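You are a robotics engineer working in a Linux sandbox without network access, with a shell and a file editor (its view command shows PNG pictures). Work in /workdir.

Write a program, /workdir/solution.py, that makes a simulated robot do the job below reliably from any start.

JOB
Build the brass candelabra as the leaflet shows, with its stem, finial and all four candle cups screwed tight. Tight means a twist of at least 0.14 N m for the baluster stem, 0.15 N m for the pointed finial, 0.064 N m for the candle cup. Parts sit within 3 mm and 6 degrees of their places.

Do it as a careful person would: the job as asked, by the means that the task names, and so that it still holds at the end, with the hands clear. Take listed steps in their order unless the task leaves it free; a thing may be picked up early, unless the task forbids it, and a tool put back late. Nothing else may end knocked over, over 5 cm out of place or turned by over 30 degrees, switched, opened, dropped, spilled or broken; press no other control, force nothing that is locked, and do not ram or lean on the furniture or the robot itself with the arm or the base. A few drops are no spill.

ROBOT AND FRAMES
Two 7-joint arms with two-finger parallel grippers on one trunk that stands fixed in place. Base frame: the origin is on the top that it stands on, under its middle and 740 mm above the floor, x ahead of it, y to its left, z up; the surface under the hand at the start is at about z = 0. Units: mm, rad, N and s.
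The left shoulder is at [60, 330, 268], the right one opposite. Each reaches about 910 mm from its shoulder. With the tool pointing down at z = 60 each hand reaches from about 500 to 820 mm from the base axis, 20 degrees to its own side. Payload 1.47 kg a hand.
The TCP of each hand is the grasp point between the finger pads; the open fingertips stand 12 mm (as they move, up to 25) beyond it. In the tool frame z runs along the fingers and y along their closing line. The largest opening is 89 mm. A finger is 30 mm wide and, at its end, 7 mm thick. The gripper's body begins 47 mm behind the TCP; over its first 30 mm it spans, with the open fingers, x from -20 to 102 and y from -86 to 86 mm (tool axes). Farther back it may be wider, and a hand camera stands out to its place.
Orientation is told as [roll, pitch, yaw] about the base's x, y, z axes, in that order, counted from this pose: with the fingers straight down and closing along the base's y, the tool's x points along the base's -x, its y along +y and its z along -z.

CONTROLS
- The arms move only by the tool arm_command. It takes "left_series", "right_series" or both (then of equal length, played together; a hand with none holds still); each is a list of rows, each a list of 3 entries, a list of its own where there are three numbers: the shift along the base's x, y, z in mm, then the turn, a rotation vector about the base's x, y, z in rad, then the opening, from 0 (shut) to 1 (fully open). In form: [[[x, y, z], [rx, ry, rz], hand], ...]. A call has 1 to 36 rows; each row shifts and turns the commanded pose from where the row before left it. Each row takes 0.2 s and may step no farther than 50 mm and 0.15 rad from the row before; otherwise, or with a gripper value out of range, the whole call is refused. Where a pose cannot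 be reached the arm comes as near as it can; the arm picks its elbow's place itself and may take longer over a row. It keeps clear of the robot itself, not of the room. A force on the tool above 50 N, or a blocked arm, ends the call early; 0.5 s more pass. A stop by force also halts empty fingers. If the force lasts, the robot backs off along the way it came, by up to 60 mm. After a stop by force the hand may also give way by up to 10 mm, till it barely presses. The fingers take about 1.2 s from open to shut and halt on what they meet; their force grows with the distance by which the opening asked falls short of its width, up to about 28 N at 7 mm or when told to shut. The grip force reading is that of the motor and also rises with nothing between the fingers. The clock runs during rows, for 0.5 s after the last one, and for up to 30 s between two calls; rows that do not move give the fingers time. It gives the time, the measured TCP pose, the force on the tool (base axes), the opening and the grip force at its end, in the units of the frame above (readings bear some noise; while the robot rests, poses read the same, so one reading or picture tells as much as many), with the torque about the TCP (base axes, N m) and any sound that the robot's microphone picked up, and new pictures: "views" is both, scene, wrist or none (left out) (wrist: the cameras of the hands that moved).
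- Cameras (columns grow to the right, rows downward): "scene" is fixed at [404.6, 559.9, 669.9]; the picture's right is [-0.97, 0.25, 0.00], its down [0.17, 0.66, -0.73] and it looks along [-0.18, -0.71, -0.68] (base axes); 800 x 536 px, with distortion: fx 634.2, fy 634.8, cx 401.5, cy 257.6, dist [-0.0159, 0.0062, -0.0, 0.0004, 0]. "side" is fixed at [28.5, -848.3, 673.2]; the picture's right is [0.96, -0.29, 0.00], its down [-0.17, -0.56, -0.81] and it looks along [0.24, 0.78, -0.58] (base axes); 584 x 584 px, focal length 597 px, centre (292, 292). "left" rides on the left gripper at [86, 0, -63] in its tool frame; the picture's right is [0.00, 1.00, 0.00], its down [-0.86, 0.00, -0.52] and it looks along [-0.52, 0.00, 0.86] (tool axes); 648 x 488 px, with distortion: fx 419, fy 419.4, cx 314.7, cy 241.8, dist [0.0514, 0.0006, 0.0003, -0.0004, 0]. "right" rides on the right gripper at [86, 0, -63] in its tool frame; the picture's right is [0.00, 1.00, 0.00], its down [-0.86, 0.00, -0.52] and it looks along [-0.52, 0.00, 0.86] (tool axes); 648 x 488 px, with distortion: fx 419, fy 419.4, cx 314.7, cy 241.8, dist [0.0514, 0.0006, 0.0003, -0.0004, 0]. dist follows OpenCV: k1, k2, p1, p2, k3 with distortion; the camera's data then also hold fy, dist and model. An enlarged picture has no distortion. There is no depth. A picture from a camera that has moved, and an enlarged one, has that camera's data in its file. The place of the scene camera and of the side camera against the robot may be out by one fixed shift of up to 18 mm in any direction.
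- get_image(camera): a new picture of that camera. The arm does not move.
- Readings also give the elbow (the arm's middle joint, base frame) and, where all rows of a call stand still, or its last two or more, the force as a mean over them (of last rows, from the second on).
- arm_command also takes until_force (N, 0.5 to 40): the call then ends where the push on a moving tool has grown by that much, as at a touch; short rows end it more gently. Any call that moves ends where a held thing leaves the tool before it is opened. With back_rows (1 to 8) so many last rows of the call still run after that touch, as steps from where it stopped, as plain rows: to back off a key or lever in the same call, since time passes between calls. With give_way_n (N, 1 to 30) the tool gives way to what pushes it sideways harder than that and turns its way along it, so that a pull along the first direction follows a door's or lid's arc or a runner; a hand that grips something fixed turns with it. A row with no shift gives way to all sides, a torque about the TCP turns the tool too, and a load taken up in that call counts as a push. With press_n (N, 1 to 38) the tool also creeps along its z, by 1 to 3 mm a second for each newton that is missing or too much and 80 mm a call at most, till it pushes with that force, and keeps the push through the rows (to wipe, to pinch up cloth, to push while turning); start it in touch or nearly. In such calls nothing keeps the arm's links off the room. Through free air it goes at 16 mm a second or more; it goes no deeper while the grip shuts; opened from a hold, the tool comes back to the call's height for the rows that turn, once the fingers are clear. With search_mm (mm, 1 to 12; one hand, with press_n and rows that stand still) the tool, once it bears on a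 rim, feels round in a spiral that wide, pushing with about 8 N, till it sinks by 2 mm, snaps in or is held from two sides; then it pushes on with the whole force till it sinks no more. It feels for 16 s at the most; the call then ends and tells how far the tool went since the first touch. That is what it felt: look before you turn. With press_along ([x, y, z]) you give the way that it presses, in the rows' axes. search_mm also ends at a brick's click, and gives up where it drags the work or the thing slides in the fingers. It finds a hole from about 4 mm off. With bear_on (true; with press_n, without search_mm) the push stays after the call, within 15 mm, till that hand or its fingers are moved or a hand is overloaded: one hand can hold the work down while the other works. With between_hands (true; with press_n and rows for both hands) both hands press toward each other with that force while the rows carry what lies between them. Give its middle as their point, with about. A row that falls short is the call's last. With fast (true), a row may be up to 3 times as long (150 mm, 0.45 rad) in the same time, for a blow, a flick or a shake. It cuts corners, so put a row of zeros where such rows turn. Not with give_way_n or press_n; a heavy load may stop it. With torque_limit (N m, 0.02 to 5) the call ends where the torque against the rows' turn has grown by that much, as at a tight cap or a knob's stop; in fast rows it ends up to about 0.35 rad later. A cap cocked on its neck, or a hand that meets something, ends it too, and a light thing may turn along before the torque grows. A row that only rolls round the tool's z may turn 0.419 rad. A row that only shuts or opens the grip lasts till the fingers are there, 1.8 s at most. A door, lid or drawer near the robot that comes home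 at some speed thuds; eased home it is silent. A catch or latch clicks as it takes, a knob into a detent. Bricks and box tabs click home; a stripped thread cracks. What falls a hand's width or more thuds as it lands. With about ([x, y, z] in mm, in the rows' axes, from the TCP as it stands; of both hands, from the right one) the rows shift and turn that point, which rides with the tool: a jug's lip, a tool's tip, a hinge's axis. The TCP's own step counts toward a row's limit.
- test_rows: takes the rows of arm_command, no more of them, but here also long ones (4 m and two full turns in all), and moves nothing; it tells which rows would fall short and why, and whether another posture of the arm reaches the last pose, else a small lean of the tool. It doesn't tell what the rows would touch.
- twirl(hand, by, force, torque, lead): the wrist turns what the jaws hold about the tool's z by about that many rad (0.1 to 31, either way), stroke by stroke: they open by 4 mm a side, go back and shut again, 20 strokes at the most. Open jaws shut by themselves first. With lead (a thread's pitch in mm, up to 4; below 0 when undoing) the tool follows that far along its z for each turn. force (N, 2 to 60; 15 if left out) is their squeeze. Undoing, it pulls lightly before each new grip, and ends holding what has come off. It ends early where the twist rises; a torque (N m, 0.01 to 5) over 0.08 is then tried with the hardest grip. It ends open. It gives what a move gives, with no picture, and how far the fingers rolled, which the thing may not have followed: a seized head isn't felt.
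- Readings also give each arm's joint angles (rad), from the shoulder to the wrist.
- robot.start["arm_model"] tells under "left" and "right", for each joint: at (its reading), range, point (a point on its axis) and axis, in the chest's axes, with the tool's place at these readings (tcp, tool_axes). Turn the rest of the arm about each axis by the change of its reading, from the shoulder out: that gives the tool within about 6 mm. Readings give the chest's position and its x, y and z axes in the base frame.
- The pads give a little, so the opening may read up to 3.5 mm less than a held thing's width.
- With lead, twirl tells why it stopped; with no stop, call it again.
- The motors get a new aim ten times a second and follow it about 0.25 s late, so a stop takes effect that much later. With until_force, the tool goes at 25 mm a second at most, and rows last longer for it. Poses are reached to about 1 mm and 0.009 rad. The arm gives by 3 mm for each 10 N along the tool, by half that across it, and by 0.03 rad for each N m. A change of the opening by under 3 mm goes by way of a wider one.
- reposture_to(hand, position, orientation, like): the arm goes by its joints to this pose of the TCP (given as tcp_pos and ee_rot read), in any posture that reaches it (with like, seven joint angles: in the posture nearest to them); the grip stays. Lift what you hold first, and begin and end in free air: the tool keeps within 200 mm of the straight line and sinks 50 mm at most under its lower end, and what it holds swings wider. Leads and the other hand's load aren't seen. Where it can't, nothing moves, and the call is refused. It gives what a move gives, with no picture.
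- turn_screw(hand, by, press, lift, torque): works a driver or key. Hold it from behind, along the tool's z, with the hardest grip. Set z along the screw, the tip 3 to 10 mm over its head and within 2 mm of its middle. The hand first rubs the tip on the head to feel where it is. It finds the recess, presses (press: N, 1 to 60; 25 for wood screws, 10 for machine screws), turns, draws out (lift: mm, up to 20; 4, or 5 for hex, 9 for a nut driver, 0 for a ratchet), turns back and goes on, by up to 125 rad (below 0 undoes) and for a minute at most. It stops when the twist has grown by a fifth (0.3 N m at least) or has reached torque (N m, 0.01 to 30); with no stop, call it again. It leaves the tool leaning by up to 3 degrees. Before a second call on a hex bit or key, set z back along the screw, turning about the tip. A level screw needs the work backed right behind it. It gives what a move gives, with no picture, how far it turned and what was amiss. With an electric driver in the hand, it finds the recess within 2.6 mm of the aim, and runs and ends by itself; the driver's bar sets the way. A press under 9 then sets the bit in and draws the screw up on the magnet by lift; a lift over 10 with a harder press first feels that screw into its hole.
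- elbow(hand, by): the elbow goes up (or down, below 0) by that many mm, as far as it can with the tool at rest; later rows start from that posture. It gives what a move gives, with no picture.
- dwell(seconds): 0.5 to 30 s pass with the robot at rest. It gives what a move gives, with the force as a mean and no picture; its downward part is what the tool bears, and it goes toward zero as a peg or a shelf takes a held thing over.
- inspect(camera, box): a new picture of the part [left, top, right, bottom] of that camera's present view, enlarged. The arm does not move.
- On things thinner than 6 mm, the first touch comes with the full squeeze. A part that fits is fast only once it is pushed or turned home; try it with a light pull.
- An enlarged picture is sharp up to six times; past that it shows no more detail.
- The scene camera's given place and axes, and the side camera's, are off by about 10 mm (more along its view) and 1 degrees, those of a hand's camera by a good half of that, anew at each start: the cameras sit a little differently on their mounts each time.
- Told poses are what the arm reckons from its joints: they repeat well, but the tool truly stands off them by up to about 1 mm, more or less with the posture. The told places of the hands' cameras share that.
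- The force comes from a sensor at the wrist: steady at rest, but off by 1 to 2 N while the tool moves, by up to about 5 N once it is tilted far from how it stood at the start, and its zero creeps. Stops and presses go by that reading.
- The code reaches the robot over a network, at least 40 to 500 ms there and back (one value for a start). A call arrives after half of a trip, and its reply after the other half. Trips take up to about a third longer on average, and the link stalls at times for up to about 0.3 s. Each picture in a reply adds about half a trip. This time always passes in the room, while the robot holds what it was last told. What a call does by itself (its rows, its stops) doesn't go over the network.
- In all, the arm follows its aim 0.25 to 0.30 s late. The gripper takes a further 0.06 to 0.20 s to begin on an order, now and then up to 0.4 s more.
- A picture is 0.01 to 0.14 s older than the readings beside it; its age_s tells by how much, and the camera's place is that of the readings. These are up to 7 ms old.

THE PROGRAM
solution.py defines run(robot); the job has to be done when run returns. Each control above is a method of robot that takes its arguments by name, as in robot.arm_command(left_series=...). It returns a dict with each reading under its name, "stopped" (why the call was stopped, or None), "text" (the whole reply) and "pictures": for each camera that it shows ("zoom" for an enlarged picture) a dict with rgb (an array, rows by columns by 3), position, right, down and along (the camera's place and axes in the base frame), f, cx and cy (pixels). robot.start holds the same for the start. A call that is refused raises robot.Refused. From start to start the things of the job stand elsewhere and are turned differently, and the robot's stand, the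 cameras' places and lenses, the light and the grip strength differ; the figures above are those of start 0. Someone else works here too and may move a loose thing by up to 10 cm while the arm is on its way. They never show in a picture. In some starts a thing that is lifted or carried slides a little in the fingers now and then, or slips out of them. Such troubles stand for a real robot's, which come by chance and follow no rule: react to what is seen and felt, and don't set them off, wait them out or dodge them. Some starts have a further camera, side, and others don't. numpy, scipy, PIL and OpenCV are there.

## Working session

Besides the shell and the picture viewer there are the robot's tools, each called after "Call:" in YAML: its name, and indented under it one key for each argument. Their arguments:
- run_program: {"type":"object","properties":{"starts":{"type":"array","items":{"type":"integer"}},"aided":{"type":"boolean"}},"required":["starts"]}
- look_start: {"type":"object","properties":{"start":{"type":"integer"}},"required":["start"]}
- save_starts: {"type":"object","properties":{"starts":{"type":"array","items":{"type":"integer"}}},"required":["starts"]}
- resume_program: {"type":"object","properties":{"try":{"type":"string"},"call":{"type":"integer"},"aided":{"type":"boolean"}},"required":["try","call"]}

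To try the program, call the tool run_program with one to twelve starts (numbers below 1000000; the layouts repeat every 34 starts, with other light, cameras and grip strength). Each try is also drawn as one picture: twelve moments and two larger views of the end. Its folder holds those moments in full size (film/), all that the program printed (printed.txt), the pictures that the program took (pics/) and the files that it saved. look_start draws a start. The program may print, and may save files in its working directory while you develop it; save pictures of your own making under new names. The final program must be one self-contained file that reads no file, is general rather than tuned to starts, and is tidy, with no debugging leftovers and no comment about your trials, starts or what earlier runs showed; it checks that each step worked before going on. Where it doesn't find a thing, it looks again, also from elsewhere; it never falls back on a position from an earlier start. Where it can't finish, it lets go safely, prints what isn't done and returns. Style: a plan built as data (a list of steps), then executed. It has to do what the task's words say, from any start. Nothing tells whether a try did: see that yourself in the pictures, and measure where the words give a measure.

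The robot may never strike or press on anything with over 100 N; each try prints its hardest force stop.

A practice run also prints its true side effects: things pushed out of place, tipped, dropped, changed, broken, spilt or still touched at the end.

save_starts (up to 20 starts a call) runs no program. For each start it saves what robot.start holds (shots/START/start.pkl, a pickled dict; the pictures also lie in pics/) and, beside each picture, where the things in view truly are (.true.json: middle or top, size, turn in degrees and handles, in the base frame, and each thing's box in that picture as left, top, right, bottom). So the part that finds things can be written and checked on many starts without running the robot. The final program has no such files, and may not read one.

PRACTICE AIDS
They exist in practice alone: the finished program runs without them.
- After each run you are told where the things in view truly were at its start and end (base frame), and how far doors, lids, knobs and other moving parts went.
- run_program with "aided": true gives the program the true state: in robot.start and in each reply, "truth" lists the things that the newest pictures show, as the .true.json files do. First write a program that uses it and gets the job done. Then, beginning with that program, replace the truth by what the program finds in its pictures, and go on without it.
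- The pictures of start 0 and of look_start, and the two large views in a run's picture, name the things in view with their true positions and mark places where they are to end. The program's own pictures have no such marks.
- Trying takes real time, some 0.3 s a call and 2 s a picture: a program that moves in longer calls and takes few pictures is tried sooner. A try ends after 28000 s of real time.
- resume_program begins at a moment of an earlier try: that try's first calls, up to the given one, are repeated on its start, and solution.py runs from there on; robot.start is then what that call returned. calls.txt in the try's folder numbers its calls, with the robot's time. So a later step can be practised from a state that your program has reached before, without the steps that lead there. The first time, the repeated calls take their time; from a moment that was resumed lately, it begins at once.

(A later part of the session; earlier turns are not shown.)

View /workdir/view/scenes0.png

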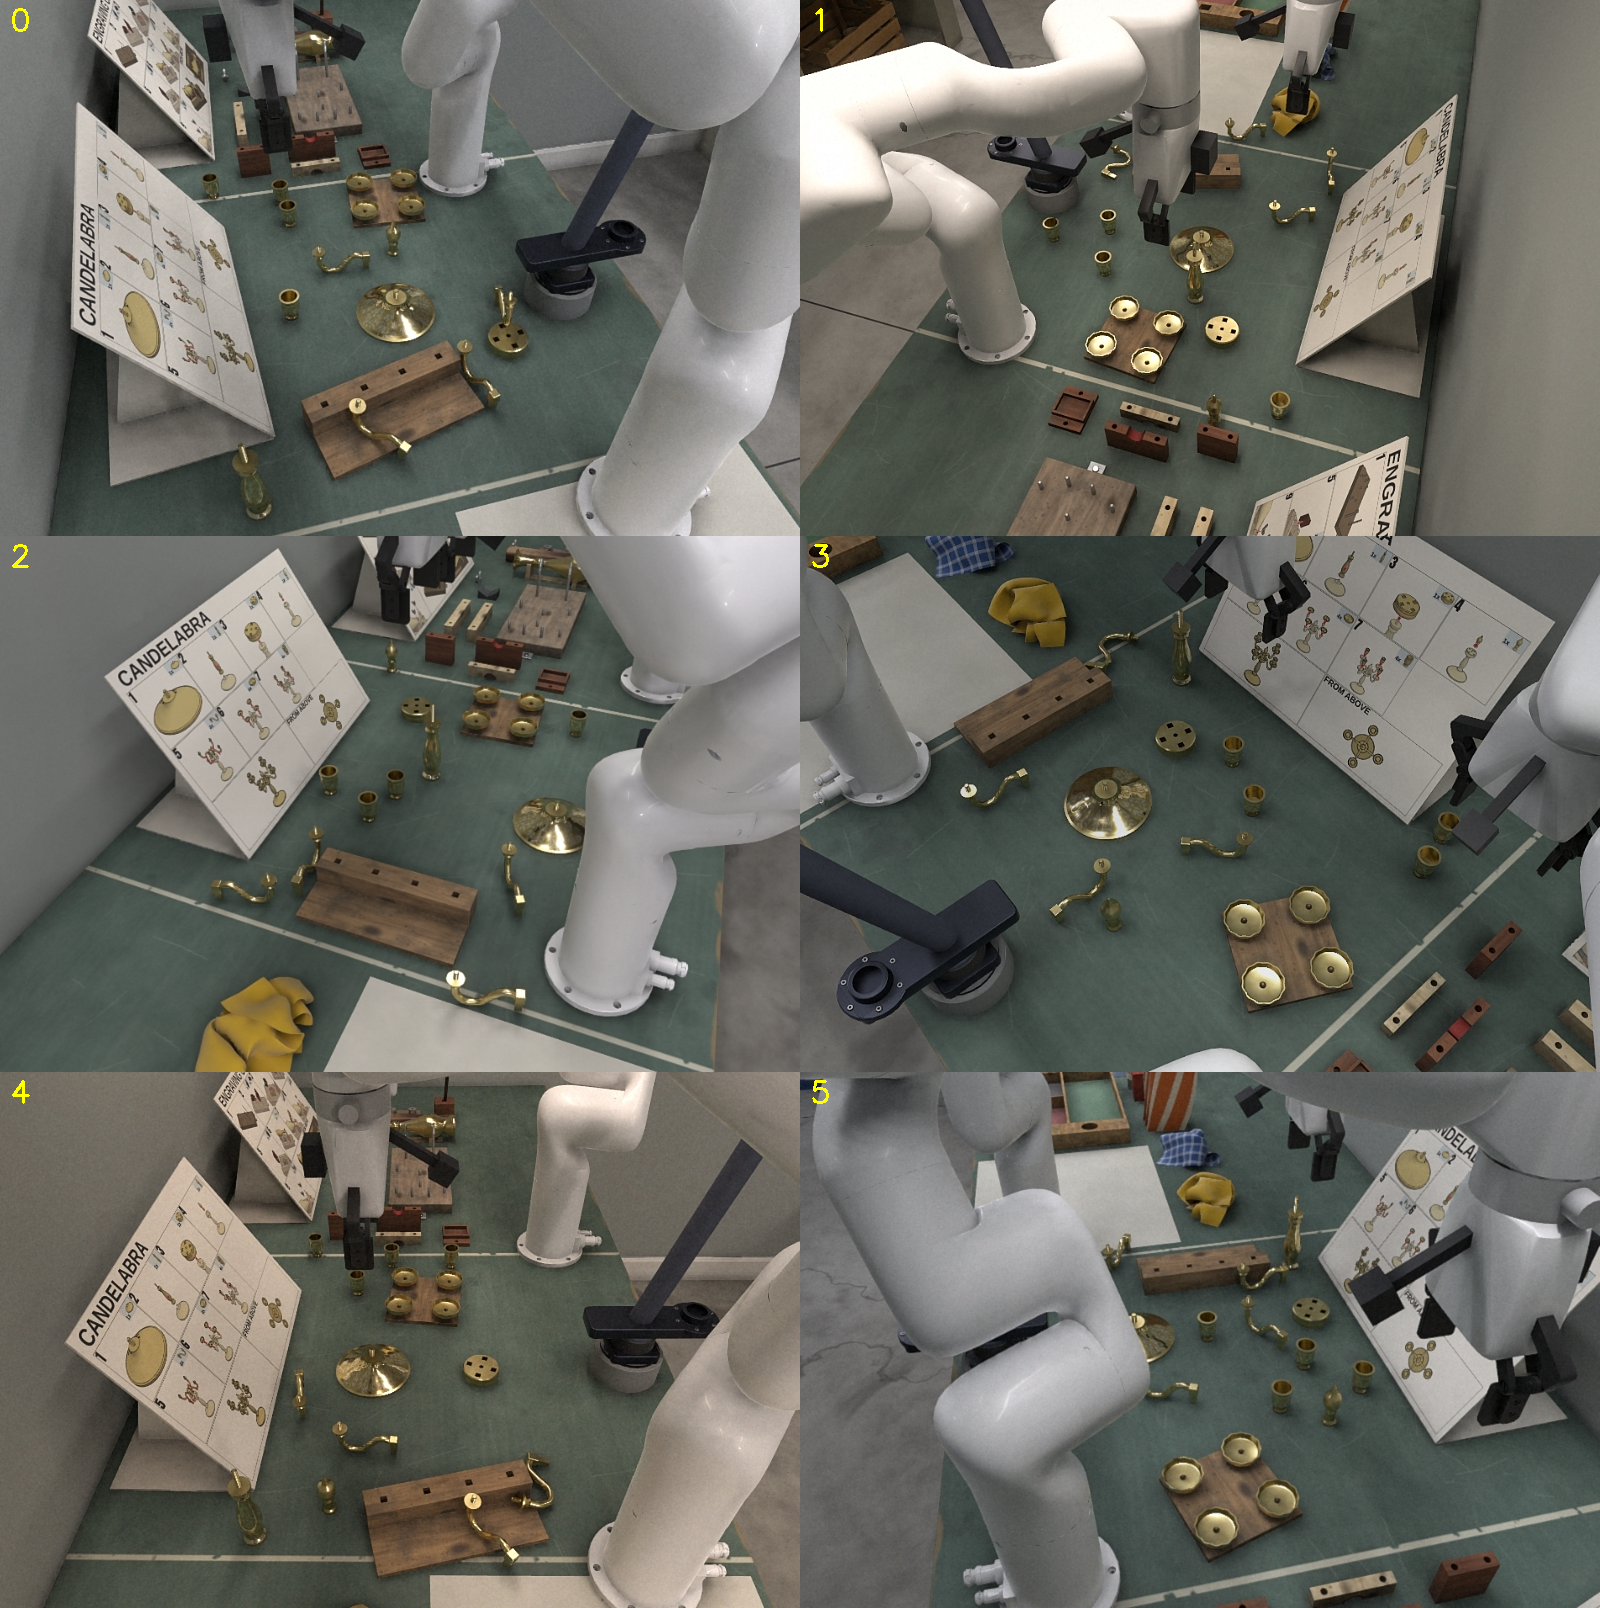

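View /workdir/view/scenes6.png

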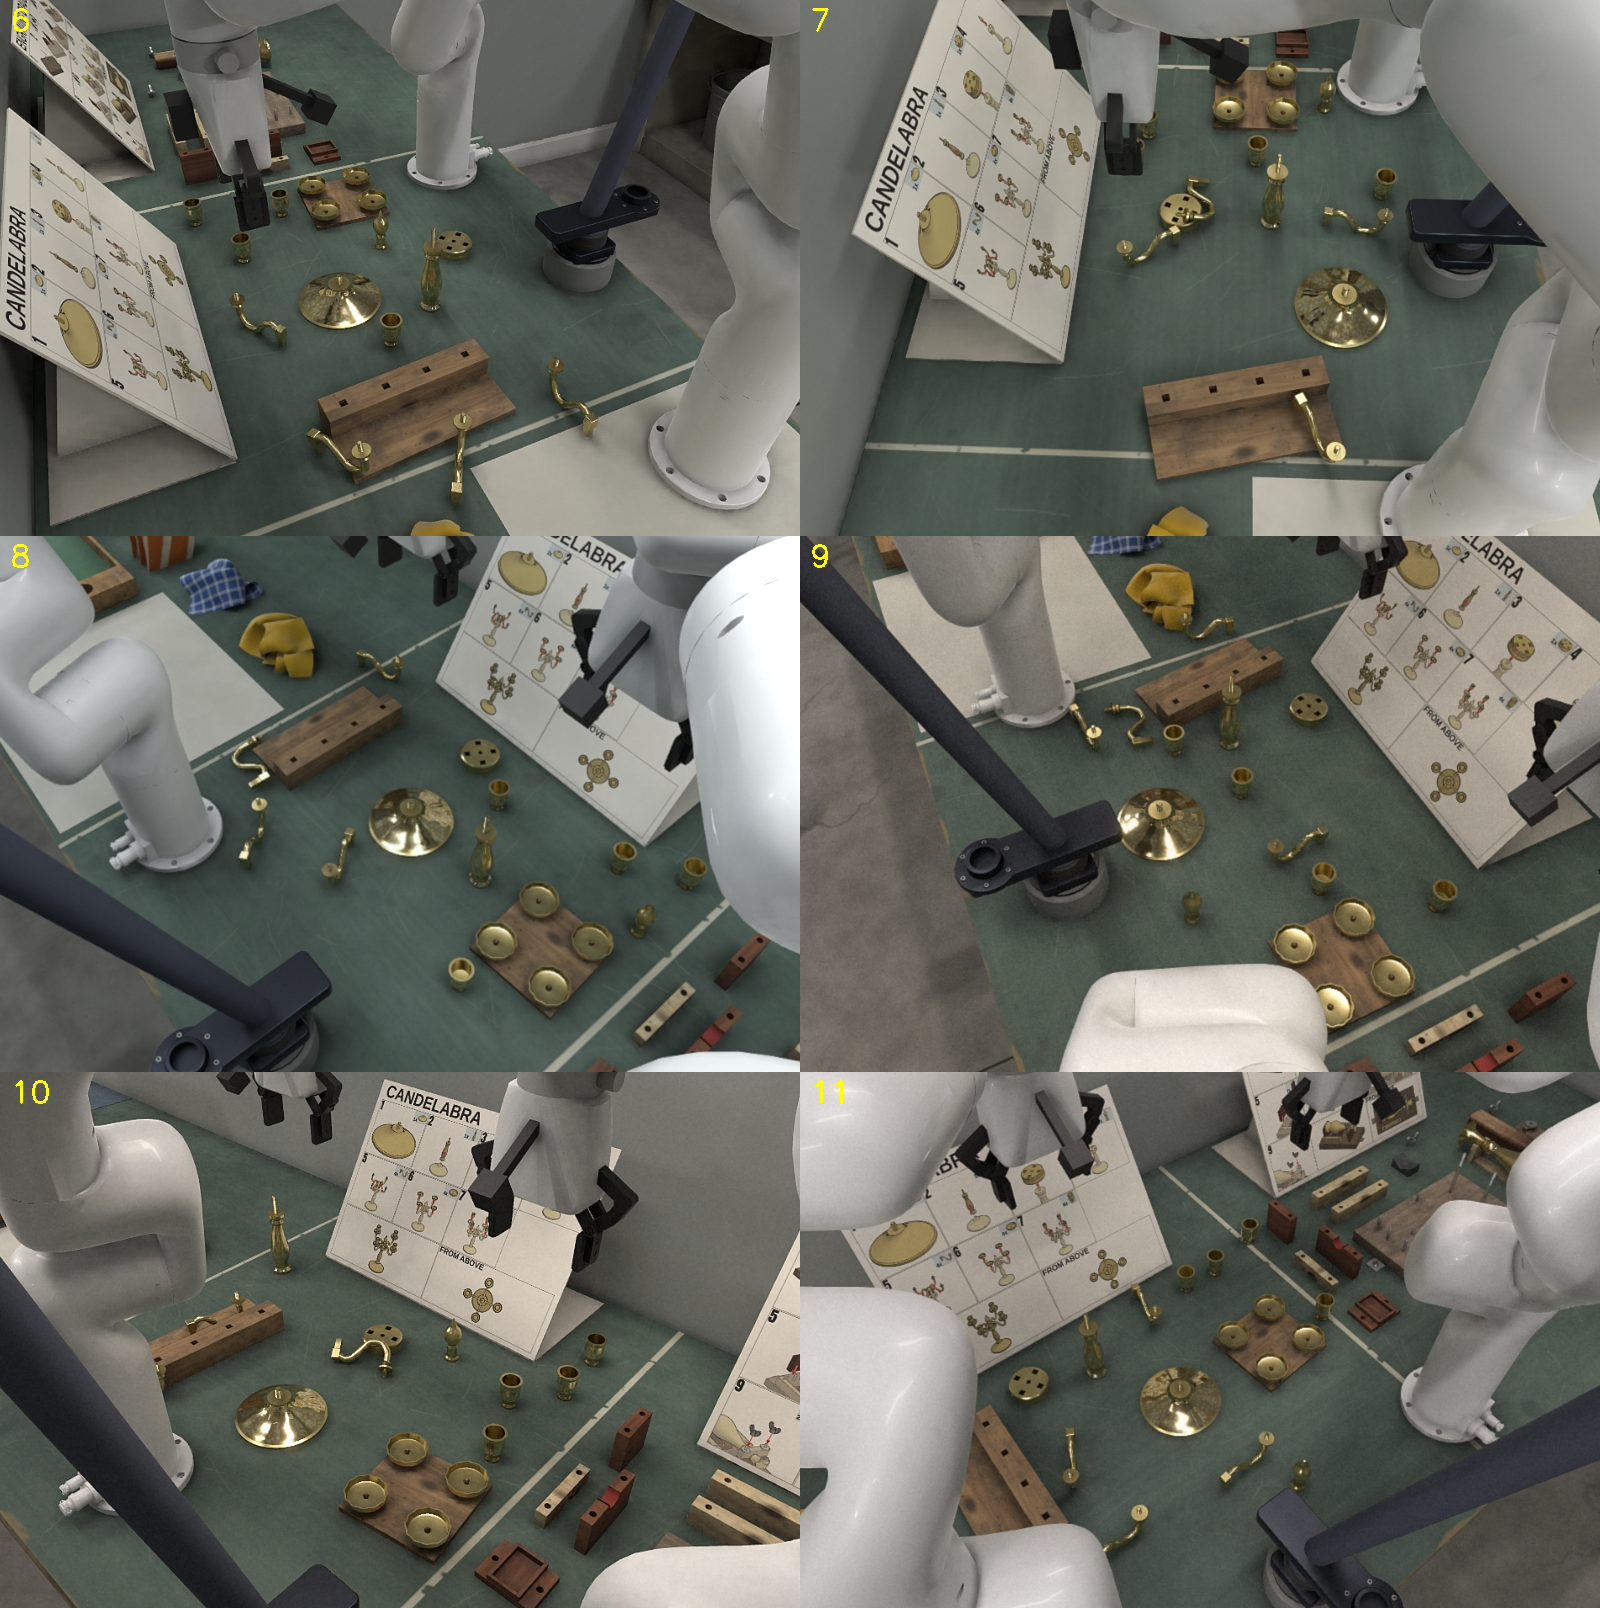

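View /workdir/view/scenes12.png

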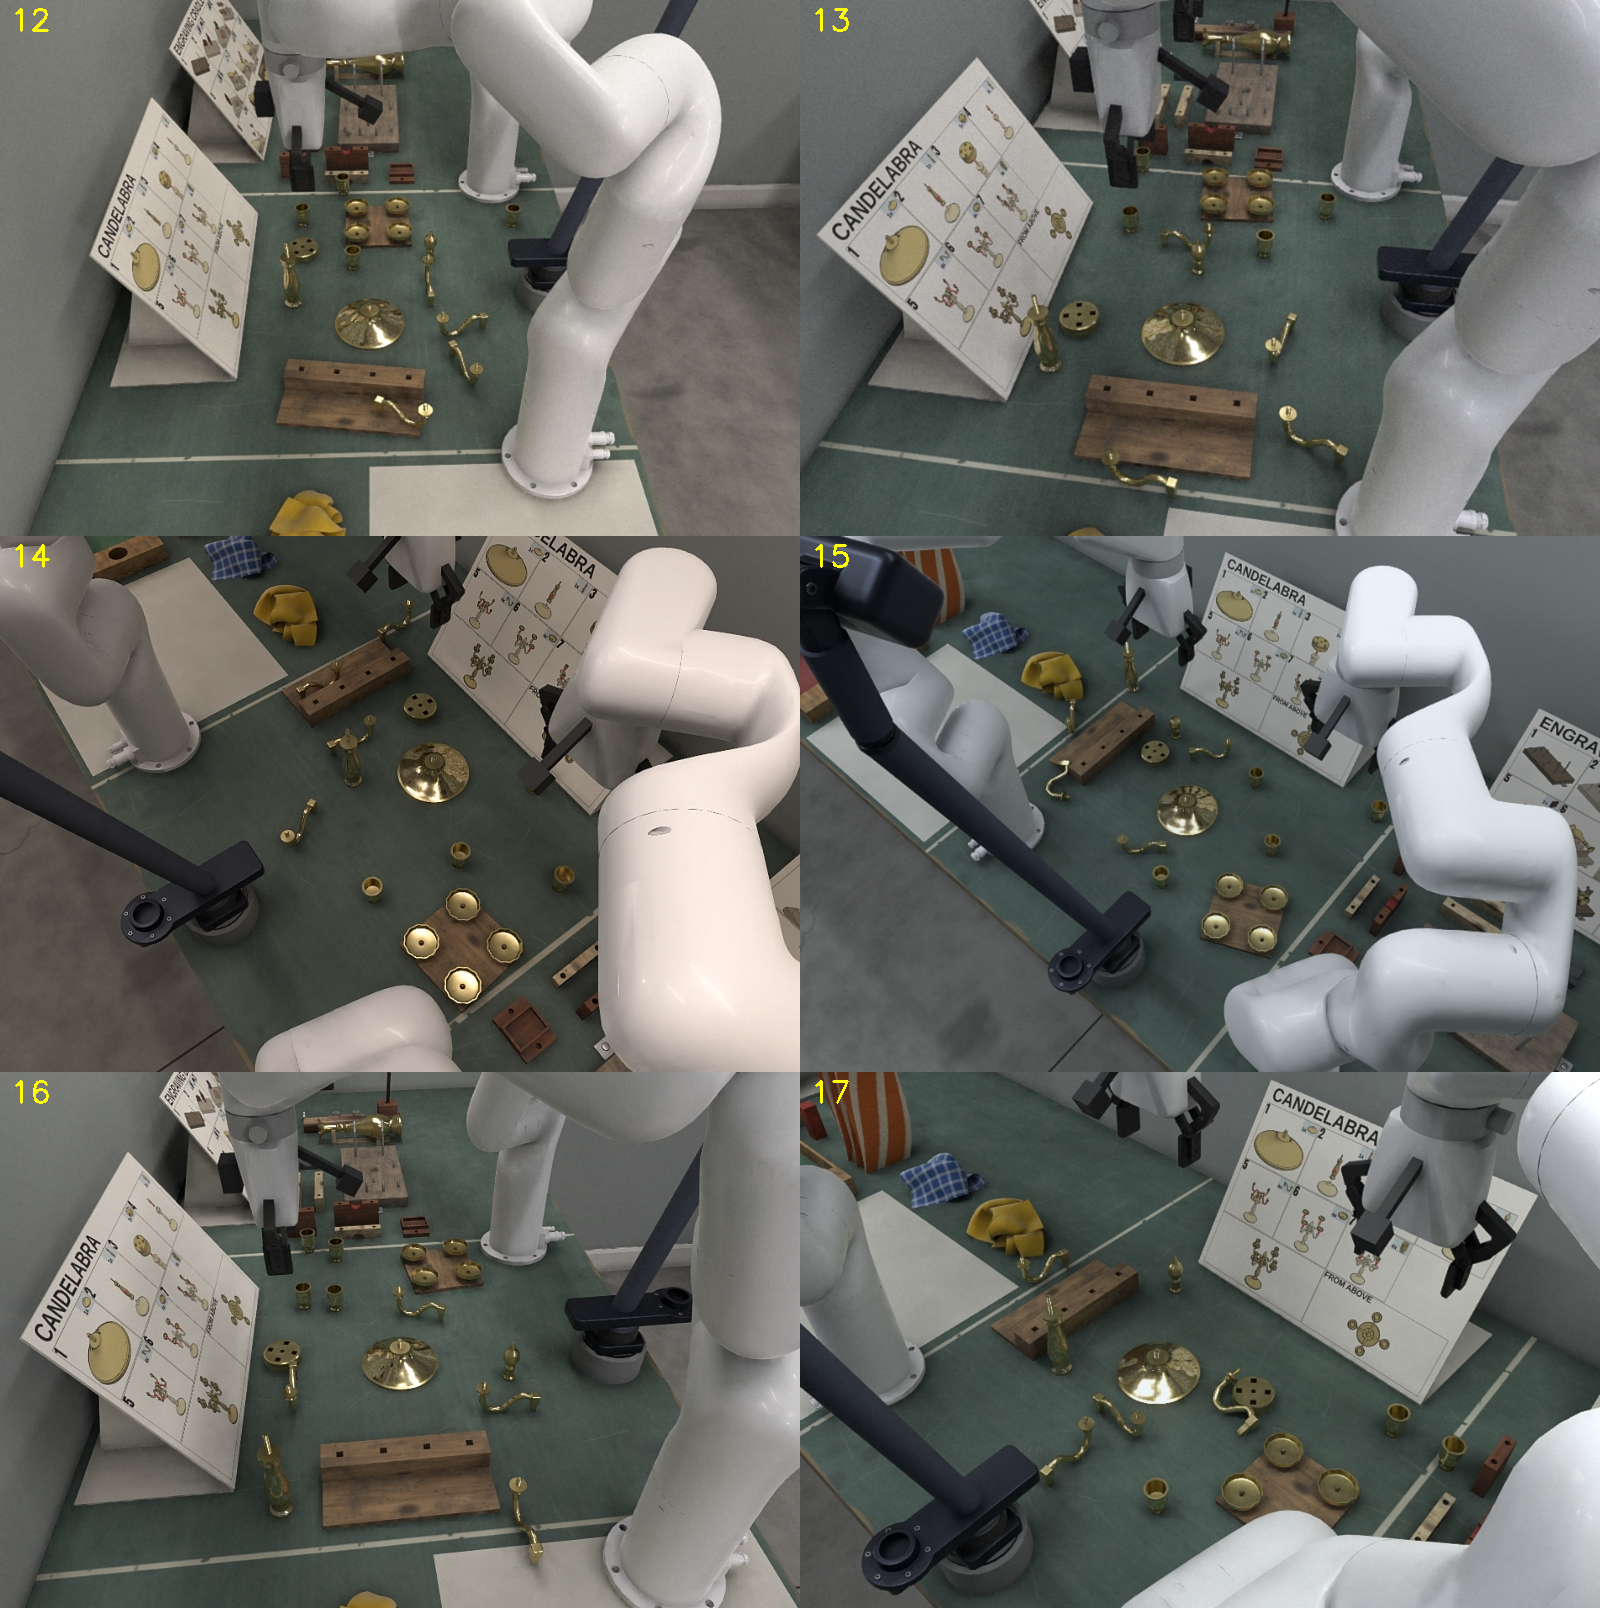

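```bash
cd /workdir; cat > solution.py <<'EOF'
import numpy as np, os, sys, time
from scipy.spatial.transform import Rotation as Rot
R0=np.diag([-1.,1.,-1.])
def pose(r,h):
    return np.array(r[h+'_tcp_pos'],float), Rot.from_euler('xyz',r[h+'_ee_rot']).as_matrix()@R0
def run(robot):
    print(os.getcwd(), os.listdir('.'), os.path.exists('/workdir/dev'), sys.version, os.cpu_count())
    print([a for a in dir(robot) if not a.startswith('_')])
    st=[robot.start]
    print(robot.start.keys())
    def go(h,p,rpy,g=1.0,**k):
        p0,Ra=pose(st[0],h)
        R=Rot.from_euler('xyz',rpy).as_matrix()@R0
        d=np.array(p)-p0; w=Rot.from_matrix(R@Ra.T).as_rotvec()
        n=int(max(np.linalg.norm(d)/40,np.linalg.norm(w)/0.14))+1
        rows=[[(d/n).tolist(),(w/n).tolist(),g]]*n
        print('TEST',robot.test_rows(**{h+'_series':rows}))
        st[0]=robot.arm_command(**{h+'_series':rows},**k)
        print(st[0]['text'])
        return st[0]
    def look(h,boxes=()):
        r=robot.get_image(camera=h)
        print({k:(v if k!='pictures' else {c:{a:b for a,b in p.items() if a!='rgb'} for c,p in v.items()}) for k,v in r.items() if k!='truth'})
        for b in boxes:
            r=robot.inspect(camera=h,box=list(b))
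            print(r['text'],{c:{a:(b if a!='rgb' else b.shape) for a,b in p.items()} for c,p in r['pictures'].items()})
    go('left',[330,-40,250],[0,-0.35,0])
    look('left',[(100,50,330,220),(320,50,550,220),(100,200,330,370),(320,200,550,370)])
    go('left',[330,-40,200],[0,0.1,0])
    look('left')
    go('left',[248,-24,120],[0,0,0])
    look('left',[(215,130,415,280)])
    go('left',[307,-131,110],[0,0,np.pi/2])
    look('left',[(215,130,415,280)])
    go('left',[307,-131,200],[0,0,0])
    go('right',[240,-300,200],[0,0,0])
    look('right')
EOF
```

```text
(no output)
```

Call:
run_program:
  starts: [0]
  aided: true

```text
start 0: the program ran to its end; ended at 15 s after 23 calls; force stops 0; side effects: none; picture: runs/003_start0/film.png
truly, at the start (base frame, mm): candelabra foot middle [248.0, -24.0, 24.0], turned -70.0 degrees; arm hub middle [110.0, 70.0, 9.0], turned -174.0 degrees; scroll arm middle [321.0, 180.0, 34.0], turned -48.0 degrees; drip pan middle [166.0, -240.0, 21.0], turned -95.0 degrees; scroll arm middle [102.0, 24.0, 40.0], turned 79.0 degrees; drip pan middle [159.0, -319.0, 21.0], turned -95.0 degrees; scroll arm middle [176.0, 127.0, 28.0], turned -76.0 degrees; drip pan middle [245.0, -247.0, 21.0], turned -95.0 degrees; scroll arm middle [307.0, -131.0, 28.0], turned -4.0 degrees; drip pan middle [238.0, -326.0, 21.0], turned -95.0 degrees; baluster stem middle [471.0, 226.0, 68.0], turned 128.0 degrees; pointed finial middle [219.0, -153.0, 34.0], turned -135.0 degrees; candle cup middle [372.0, -264.0, 21.0], turned 77.0 degrees; candle cup middle [378.0, -326.0, 21.0], turned -44.0 degrees; candle cup middle [397.0, -56.0, 21.0], turned -70.0 degrees; candle cup middle [495.0, -373.0, 21.0], turned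 -120.0 degrees
truly, at the end (base frame, mm): candelabra foot middle [248.0, -24.0, 24.0], turned -70.0 degrees; arm hub middle [110.0, 70.0, 9.0], turned -174.0 degrees; scroll arm middle [321.0, 180.0, 34.0], turned -48.0 degrees; drip pan middle [166.0, -240.0, 21.0], turned -95.0 degrees; scroll arm middle [102.0, 24.0, 40.0], turned 79.0 degrees; drip pan middle [159.0, -319.0, 21.0], turned -95.0 degrees; scroll arm middle [176.0, 127.0, 28.0], turned -76.0 degrees; drip pan middle [245.0, -247.0, 21.0], turned -95.0 degrees; scroll arm middle [307.0, -131.0, 28.0], turned -4.0 degrees; drip pan middle [238.0, -326.0, 21.0], turned -95.0 degrees; baluster stem middle [471.0, 226.0, 68.0], turned 128.0 degrees; pointed finial middle [219.0, -153.0, 34.0], turned -135.0 degrees; candle cup middle [372.0, -264.0, 21.0], turned 77.0 degrees; candle cup middle [378.0, -326.0, 21.0], turned -44.0 degrees; candle cup middle [397.0, -56.0, 21.0], turned -70.0 degrees; candle cup middle [495.0, -373.0, 21.0], turned -120.0 degrees
127.0, 28.0], 'size': [88.0, 20.0, 60.0], 'yaw': -76.0, 'tilt': 1, 'foot_top_z': [-3.0, 58.0]}, {'name': 'drip pan', 'centre': [245.0, -247.0, 21.0], 'size': [48.0, 48.0, 10.0], 'yaw': -95.0, 'tilt': 0, 'foot_top_z': [16.0, 26.0]}, {'name': 'scroll arm', 'centre': [307.0, -131.0, 28.0], 'size': [88.0, 20.0, 60.0], 'yaw': -4.0, 'tilt': 1, 'foot_top_z': [-3.0, 58.0]}, {'name': 'drip pan', 'centre': [238.0, -326.0, 21.0], 'size': [48.0, 48.0, 10.0], 'yaw': -95.0, 'tilt': 0, 'foot_top_z': [16.0, 26.0]}, {'name': 'baluster stem', 'centre': [471.0, 226.0, 68.0], 'size': [30.0, 30.0, 135.0], 'yaw': 128.0, 'tilt': 0, 'foot_top_z': [0.0, 135.0]}, {'name': 'pointed finial', 'centre': [219.0, -153.0, 34.0], 'size': [24.0, 24.0, 68.0], 'yaw': -135.0, 'tilt':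 0, 'foot_top_z': [0.0, 68.0]}, {'name': 'candle cup', 'centre': [372.0, -264.0, 21.0], 'size': [29.0, 29.0, 41.0], 'yaw': 77.0, 'tilt': 0, 'foot_top_z': [0.0, 41.0]}, {'name': 'candle cup', 'centre': [378.0, -326.0, 21.0], 'size': [29.0, 29.0, 41.0], 'yaw': -44.0, 'tilt': 0, 'foot_top_z': [0.0, 41.0]}, {'name': 'candle cup', 'centre': [397.0, -56.0, 21.0], 'size': [29.0, 29.0, 41.0], 'yaw': -70.0, 'tilt': 0, 'foot_top_z': [0.0, 41.0]}, {'name': 'candle cup', 'centre': [495.0, -373.0, 21.0], 'size': [29.0, 29.0, 41.0], 'yaw': -120.0, 'tilt': 0, 'foot_top_z': [0.0, 41.0]}], 'pictures': {}}
t: 14.4
left_tcp_pos: [306.6, -130.5, 199.5]
left_ee_rot: [0.002, -0.002, -0.007]
left_force: [0.4, 0.1, -0.1]
left_wrist_torque: [-0.02, 0.06, 0.0]
left_finger_gap: 88.9
left_grasp_force: 0.1
left_joint angles: [0.838, 0.206, 0.26, 1.876, -0.065, 1.066, -2.025]
left_elbow: [123.0, 238.9, 544.0]
right_tcp_pos: [240.0, -301.1, 199.8]
right_ee_rot: [-0.002, 0.0, 0.0]
right_force: [0.3, -0.2, 0.1]
right_wrist_torque: [0.03, 0.05, 0.01]
right_finger_gap: 88.9
right_grasp_force: 0.1
right_joint angles: [-0.216, -1.19, 0.3, 2.899, 0.279, 1.422, 2.997]
right_elbow: [-183.9, -260.1, 423.1]
right joints allow a turn about the tool's z of: [0.0, -6.283]
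chest position: [0.3, -0.2, 268.0]
chest axes: [[1.0, 0.0, 0.0], [0.0, 1.0, 0.0], [0.0, 0.0, 1.0]]
{'stopped': None, 'text': 'taken', 'taken': '', 'pictures': {'right': {'position': array([ 153.9, -301.7,  263.1]), 'right': array([ 5.e-04,  1.e+00, -1.e-03]), 'down': array([0.8563, 0.    , 0.5165]), 'along': array([ 0.5165, -0.0012, -0.8563]), 'f': 419.0, 'cx': 314.7, 'cy': 241.8, 'fy': 419.4, 'dist': array([ 0.0514,  0.0006,  0.0003, -0.0004,  0.    ]), 'model': 'radial', 'age_s': 0.047}}}
```

```bash
cd /workdir; ls -R runs/003_start0 | head -70; cut -c1-600 runs/003_start0/printed.txt | grep -v '^right_\|chest' | head -90; cat runs/003_start0/calls.txt | cut -c1-200
```

```text
runs/003_start0:
calls.txt
film
film.png
pics
printed.txt
solution.py

runs/003_start0/film:
00_0s.png
01_0s.png
02_5s.png
03_5s.png
04_5s.png
05_5s.png
06_11s.png
07_11s.png
08_11s.png
09_11s.png
10_15s.png
11_15s.png

runs/003_start0/pics:
000_left.json
000_left.png
000_right.json
000_right.png
000_scene.json
000_scene.png
000_side.json
000_side.png
003_left.json
003_left.png
004_zoom.json
004_zoom.png
005_zoom.json
005_zoom.png
006_zoom.json
006_zoom.png
007_zoom.json
007_zoom.png
010_left.json
010_left.png
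013_left.json
013_left.png
014_zoom.json
014_zoom.png
018_left.json
018_left.png
019_zoom.json
019_zoom.png
025_right.json
025_right.png
/workdir/runs/003_start0 ['.link', 'solution.py', 'printed.txt', 'pics'] True 3.13.15 (main, Aug  5 2026, 12:25:43) [GCC 15.3.0] 2
['Refused', 'start']
TEST {'stopped': None, 'text': 'every row is in reach', 'every row is in reach': '', 'truth': [{'name': 'candelabra foot', 'centre': [248.0, -24.0, 24.0], 'size': [116.0, 116.0, 48.0], 'yaw': -70.0, 'tilt': 0, 'foot_top_z': [0.0, 48.0]}, {'name': 'arm hub', 'centre': [110.0, 70.0, 9.0], 'size': [55.0, 55.0, 18.0], 'yaw': -174.0, 'tilt': 0, 'foot_top_z': [0.0, 18.0]}, {'name': 'scroll arm', 'centre': [321.0, 180.0, 34.0], 'size': [88.0, 20.0, 60.0], 'yaw': -48.0, 'tilt': 10, 'foot_top_z': [-3.0, 71.0]}, {'name': 'drip pan', 'centre': [166.0, -240.0, 21.0], 'size': [48.0, 48.0, 10.0], 'yaw': -95
t: 1.3
left_tcp_pos: [330.5, -40.3, 250.2]
left_ee_rot: [0.0, -0.353, -0.005]
left_force: [0.1, 0.5, -0.2]
left_wrist_torque: [-0.07, -0.01, -0.03]
left_finger_gap: 88.9
left_grasp_force: 0.1
left_joint angles: [0.885, -0.178, 0.171, 2.236, -0.346, 0.932, -1.904]
left_elbow: [51.7, 324.9, 566.1]
left joints allow a turn about the tool's z of: [1.222, -5.061]
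{'stopped': None, 'text': 'taken', 'taken': '', 'pictures': {'left': {'position': array([227.2, -40.7, 280. ]), 'right': array([0.0064, 1.    , 0.0019]), 'down': array([ 0.6251, -0.0055,  0.7805]), 'along': array([ 0.7805, -0.0038, -0.6252]), 'f': 419.0, 'cx': 314.7, 'cy': 241.8, 'fy': 419.4, 'dist': array([ 0.0514,  0.0006,  0.0003, -0.0004,  0.    ]), 'model': 'radial', 'age_s': 0.047}}}
2.85 times; it has an f, cx and cy of its own {'zoom': {'position': array([226.8, -40.6, 280.1]), 'right': array([0.0066, 1.    , 0.0021]), 'down': array([ 0.6255, -0.0058,  0.7802]), 'along': array([ 0.7802, -0.0039, -0.6256]), 'f': 1195.8, 'cx': 604.4, 'cy': 545.1, 'age_s': 0.023, 'rgb': (488, 648, 3)}}
2.86 times; it has an f, cx and cy of its own {'zoom': {'position': array([226.7, -40.6, 280.1]), 'right': array([0.007 , 1.    , 0.0023]), 'down': array([ 0.6257, -0.0062,  0.78  ]), 'along': array([ 0.78  , -0.0041, -0.6258]), 'f': 1198.7, 'cx': -15.3, 'cy': 545.9, 'age_s': 0.043, 'rgb': (488, 648, 3)}}
2.85 times; it has an f, cx and cy of its own {'zoom': {'position': array([226.4, -40.4, 280.2]), 'right': array([0.0074, 1.    , 0.0021]), 'down': array([ 0.6259, -0.0063,  0.78  ]), 'along': array([ 0.78  , -0.0045, -0.6259]), 'f': 1196.2, 'cx': 604.4, 'cy': 121.4, 'age_s': 0.029, 'rgb': (488, 648, 3)}}
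2.86 times; it has an f, cx and cy of its own {'zoom': {'position': array([226.5, -40.4, 280.2]), 'right': array([0.0074, 1.    , 0.002 ]), 'down': array([ 0.626 , -0.0062,  0.7799]), 'along': array([ 0.7799, -0.0045, -0.626 ]), 'f': 1199.1, 'cx': -15.3, 'cy': 121.1, 'age_s': 0.039, 'rgb': (488, 648, 3)}}
TEST {'stopped': None, 'text': 'every row is in reach', 'every row is in reach': '', 'truth': [{'name': 'candelabra foot', 'centre': [248.0, -24.0, 24.0], 'size': [116.0, 116.0, 48.0], 'yaw': -70.0, 'tilt': 0, 'foot_top_z': [0.0, 48.0]}, {'name': 'arm hub', 'centre': [110.0, 70.0, 9.0], 'size': [55.0, 55.0, 18.0], 'yaw': -174.0, 'tilt': 0, 'foot_top_z': [0.0, 18.0]}, {'name': 'scroll arm', 'centre': [321.0, 180.0, 34.0], 'size': [88.0, 20.0, 60.0], 'yaw': -48.0, 'tilt': 10, 'foot_top_z': [-3.0, 71.0]}, {'name': 'drip pan', 'centre': [166.0, -240.0, 21.0], 'size': [48.0, 48.0, 10.0], 'yaw': -95
t: 3.4
left_tcp_pos: [329.5, -40.3, 199.5]
left_ee_rot: [-0.002, 0.103, 0.002]
left_force: [0.1, -0.1, 0.3]
left_wrist_torque: [0.02, 0.0, 0.0]
left_finger_gap: 88.9
left_grasp_force: 0.1
left_joint angles: [0.843, 0.037, 0.063, 2.072, 0.089, 1.098, -2.278]
left_elbow: [100.0, 281.0, 558.9]
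left joints allow a turn about the tool's z of: [0.698, -5.236]
{'stopped': None, 'text': 'taken', 'taken': '', 'pictures': {'left': {'position': array([250.1, -41. , 271.7]), 'right': array([-2.e-04,  1.e+00, -5.e-04]), 'down': array([9.044e-01, 4.000e-04, 4.267e-01]), 'along': array([ 4.267e-01, -3.000e-04, -9.044e-01]), 'f': 419.0, 'cx': 314.7, 'cy': 241.8, 'fy': 419.4, 'dist': array([ 0.0514,  0.0006,  0.0003, -0.0004,  0.    ]), 'model': 'radial', 'age_s': 0.036}}}
TEST {'stopped': None, 'text': 'every row is in reach', 'every row is in reach': '', 'truth': [{'name': 'candelabra foot', 'centre': [248.0, -24.0, 24.0], 'size': [116.0, 116.0, 48.0], 'yaw': -70.0, 'tilt': 0, 'foot_top_z': [0.0, 48.0]}, {'name': 'arm hub', 'centre': [110.0, 70.0, 9.0], 'size': [55.0, 55.0, 18.0], 'yaw': -174.0, 'tilt': 0, 'foot_top_z': [0.0, 18.0]}, {'name': 'scroll arm', 'centre': [321.0, 180.0, 34.0], 'size': [88.0, 20.0, 60.0], 'yaw': -48.0, 'tilt': 10, 'foot_top_z': [-3.0, 71.0]}, {'name': 'drip pan', 'centre': [166.0, -240.0, 21.0], 'size': [48.0, 48.0, 10.0], 'yaw': -95
t: 4.7
left_tcp_pos: [248.3, -23.5, 120.2]
left_ee_rot: [0.004, 0.0, 0.005]
left_force: [0.1, 0.1, -0.2]
left_wrist_torque: [-0.01, 0.01, 0.0]
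left_finger_gap: 88.9
left_grasp_force: 0.1
left_joint angles: [0.918, -0.063, 0.162, 2.449, 0.014, 0.757, -2.065]
left_elbow: [73.0, 297.9, 564.1]
left joints allow a turn about the tool's z of: [0.873, -5.061]
{'stopped': None, 'text': 'taken', 'taken': '', 'pictures': {'left': {'position': array([161.8, -25. , 184. ]), 'right': array([-0.0036,  1.    ,  0.0038]), 'down': array([0.8567, 0.0011, 0.5157]), 'along': array([ 0.5157,  0.0052, -0.8567]), 'f': 419.0, 'cx': 314.7, 'cy': 241.8, 'fy': 419.4, 'dist': array([ 0.0514,  0.0006,  0.0003, -0.0004,  0.    ]), 'model': 'radial', 'age_s': 0.046}}}
3.25 times; it has an f, cx and cy of its own {'zoom': {'position': array([161.5, -25. , 184. ]), 'right': array([-0.0045,  1.    ,  0.0038]), 'down': array([0.8571, 0.0019, 0.5151]), 'along': array([ 0.5151,  0.0056, -0.8571]), 'f': 1362.0, 'cx': 322.9, 'cy': 362.6, 'age_s': 0.023, 'rgb': (488, 648, 3)}}
TEST {'stopped': None, 'text': 'every row is in reach', 'every row is in reach': '', 'truth': [{'name': 'candelabra foot', 'centre': [248.0, -24.0, 24.0], 'size': [116.0, 116.0, 48.0], 'yaw': -70.0, 'tilt': 0, 'foot_top_z': [0.0, 48.0]}, {'name': 'arm hub', 'centre': [110.0, 70.0, 9.0], 'size': [55.0, 55.0, 18.0], 'yaw': -174.0, 'tilt': 0, 'foot_top_z': [0.0, 18.0]}, {'name': 'scroll arm', 'centre': [321.0, 180.0, 34.0], 'size': [88.0, 20.0, 60.0], 'yaw': -48.0, 'tilt': 10, 'foot_top_z': [-3.0, 71.0]}, {'name': 'drip pan', 'centre': [166.0, -240.0, 21.0], 'size': [48.0, 48.0, 10.0], 'yaw': -95
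t: 8.1
left_tcp_pos: [307.2, -131.9, 109.6]
left_ee_rot: [0.0, -0.002, 1.574]
left_force: [-0.1, 0.3, -0.2]
left_wrist_torque: [-0.05, -0.02, 0.0]
left_finger_gap: 88.9
left_grasp_force: 0.2
left_joint angles: [0.995, 0.323, 0.089, 1.986, -0.038, 0.836, -0.461]
left_elbow: [134.1, 208.2, 528.9]
left joints allow a turn about the tool's z of: [3.142, -4.189]
{'stopped': None, 'text': 'taken', 'taken': '', 'pictures': {'left': {'position': array([ 307. , -218.6,  172.9]), 'right': array([-1.0e+00, -1.1e-03,  5.0e-04]), 'down': array([-6.000e-04,  8.547e-01,  5.191e-01]), 'along': array([-0.001 ,  0.5191, -0.8548]), 'f': 419.0, 'cx': 314.7, 'cy': 241.8, 'fy': 419.4, 'dist': array([ 0.0514,  0.0006,  0.0003, -0.0004,  0.    ]), 'model': 'radial', 'age_s': 0.016}}}
3.25 times; it has an f, cx and cy of its own {'zoom': {'position': array([ 306.8, -218.5,  172.8]), 'right': array([-1.e+00, -1.e-04,  4.e-04]), 'down': array([1.000e-04, 8.548e-01, 5.189e-01]), 'along': array([-5.000e-04,  5.189e-01, -8.548e-01]), 'f': 1362.0, 'cx': 322.9, 'cy': 362.6, 'age_s': 0.026, 'rgb': (488, 648, 3)}}
TEST {'stopped': None, 'text': 'every row is in reach', 'every row is in reach': '', 'truth': [{'name': 'candelabra foot', 'centre': [248.0, -24.0, 24.0], 'size': [116.0, 116.0, 48.0], 'yaw': -70.0, 'tilt': 0, 'foot_top_z': [0.0, 48.0]}, {'name': 'arm hub', 'centre': [110.0, 70.0, 9.0], 'size': [55.0, 55.0, 18.0], 'yaw': -174.0, 'tilt': 0, 'foot_top_z': [0.0, 18.0]}, {'name': 'scroll arm', 'centre': [321.0, 180.0, 34.0], 'size': [88.0, 20.0, 60.0], 'yaw': -48.0, 'tilt': 10, 'foot_top_z': [-3.0, 71.0]}, {'name': 'drip pan', 'centre': [166.0, -240.0, 21.0], 'size': [48.0, 48.0, 10.0], 'yaw': -95
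t: 11.3
left_tcp_pos: [306.6, -130.1, 199.9]
left_ee_rot: [0.002, -0.002, -0.011]
left_force: [-0.1, 0.2, 0.3]
left_wrist_torque: [-0.04, -0.03, 0.0]
left_finger_gap: 88.9
left_grasp_force: 0.0
left_joint angles: [0.838, 0.204, 0.262, 1.878, -0.063, 1.066, -2.028]
left_elbow: [123.1, 239.9, 544.9]
left joints allow a turn about the tool's z of: [1.047, -5.236]
TEST {'stopped': None, 'text': 'every row is in reach', 'every row is in reach': '', 'truth': [{'name': 'candelabra foot', 'centre': [248.0, -24.0, 24.0], 'size': [116.0, 116.0, 48.0], 'yaw': -70.0, 'tilt': 0, 'foot_top_z': [0.0, 48.0]}, {'name': 'arm hub', 'centre': [110.0, 70.0, 9.0], 'size': [55.0, 55.0, 18.0], 'yaw': -174.0, 'tilt': 0, 'foot_top_z': [0.0, 18.0]}, {'name': 'scroll arm', 'centre': [321.0, 180.0, 34.0], 'size': [88.0, 20.0, 60.0], 'yaw': -48.0, 'tilt': 10, 'foot_top_z': [-3.0, 71.0]}, {'name': 'drip pan', 'centre': [166.0, -240.0, 21.0], 'size': [48.0, 48.0, 10.0], 'yaw': -95
t: 14.4
left_tcp_pos: [306.6, -130.5, 199.5]
left_ee_rot: [0.002, -0.002, -0.007]
left_force: [0.4, 0.1, -0.1]
left_wrist_torque: [-0.02, 0.06, 0.0]
left_finger_gap: 88.9
left_grasp_force: 0.1
left_joint angles: [0.838, 0.206, 0.26, 1.876, -0.065, 1.066, -2.025]
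left_elbow: [123.0, 238.9, 544.0]
right joints allow a turn about the tool's z of: [0.0, -6.283]
{'stopped': None, 'text': 'taken', 'taken': '', 'pictures': {'right': {'position': array([ 153.9, -301.7,  263.1]), 'right': array([ 5.e-04,  1.e+00, -1.e-03]), 'down': array([0.8563, 0.    , 0.5165]), 'along': array([ 0.5165, -0.0012, -0.8563]), 'f': 419.0, 'cx': 314.7, 'cy': 241.8, 'fy': 419.4, 'dist': array([ 0.0514,  0.0006,  0.0003, -0.0004,  0.    ]), 'model': 'radial', 'age_s': 0.047}}}
1 0.1 s test_rows
2 1.3 s arm_command
3 1.4 s get_image
4 1.5 s inspect
5 1.6 s inspect
6 1.7 s inspect
7 1.8 s inspect
8 1.9 s test_rows
9 3.4 s arm_command
10 3.4 s get_image
11 3.5 s test_rows
12 4.7 s arm_command
13 4.8 s get_image
14 4.9 s inspect
15 5.0 s test_rows
16 8.1 s arm_command
17 8.1 s get_image
18 8.2 s inspect
19 8.4 s test_rows
20 11.3 s arm_command
21 11.4 s test_rows
22 14.4 s arm_command
23 14.5 s get_image
```

```bash
cd /workdir; cat > dev/mont.py <<'EOF'
import sys, cv2, numpy as np
def mont(files,out,cols=2,w=648,h=488,label=True):
    ims=[]
    for f in files:
        im=cv2.imread(f) if isinstance(f,str) else f
        s=min(w/im.shape[1],h/im.shape[0]); im=cv2.resize(im,None,fx=s,fy=s,interpolation=cv2.INTER_AREA if s<1 else cv2.INTER_CUBIC)
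        c=np.zeros((h,w,3),np.uint8); c[:im.shape[0],:im.shape[1]]=im[:h,:w]
        if label and isinstance(f,str): cv2.putText(c,f.split('/')[-1][:-4],(5,15),0,.5,(0,255,255),1)
        ims.append(c)
    while len(ims)%cols: ims.append(np.zeros((h,w,3),np.uint8))
    cv2.imwrite(out,np.vstack([np.hstack(ims[i:i+cols]) for i in range(0,len(ims),cols)]))
if __name__=='__main__':
    cols=int(sys.argv[2]); w=int(sys.argv[3])
    mont(sys.argv[4:],sys.argv[1],cols,w,int(w*488/648))
EOF
cd runs/003_start0/pics; python3 ../../../dev/mont.py /workdir/view/a.png 2 648 004_zoom.png 005_zoom.png 006_zoom.png 007_zoom.png;  python3 ../../../dev/mont.py /workdir/view/b.png 2 648 003_left.png 010_left.png 013_left.png 014_zoom.png 018_left.png 019_zoom.png; python3 -c "
import cv2
im=cv2.imread('/workdir/view/a.png'); cv2.imwrite('/workdir/view/a.png',im[::-1,::-1])"
```

```text
(no output)
```

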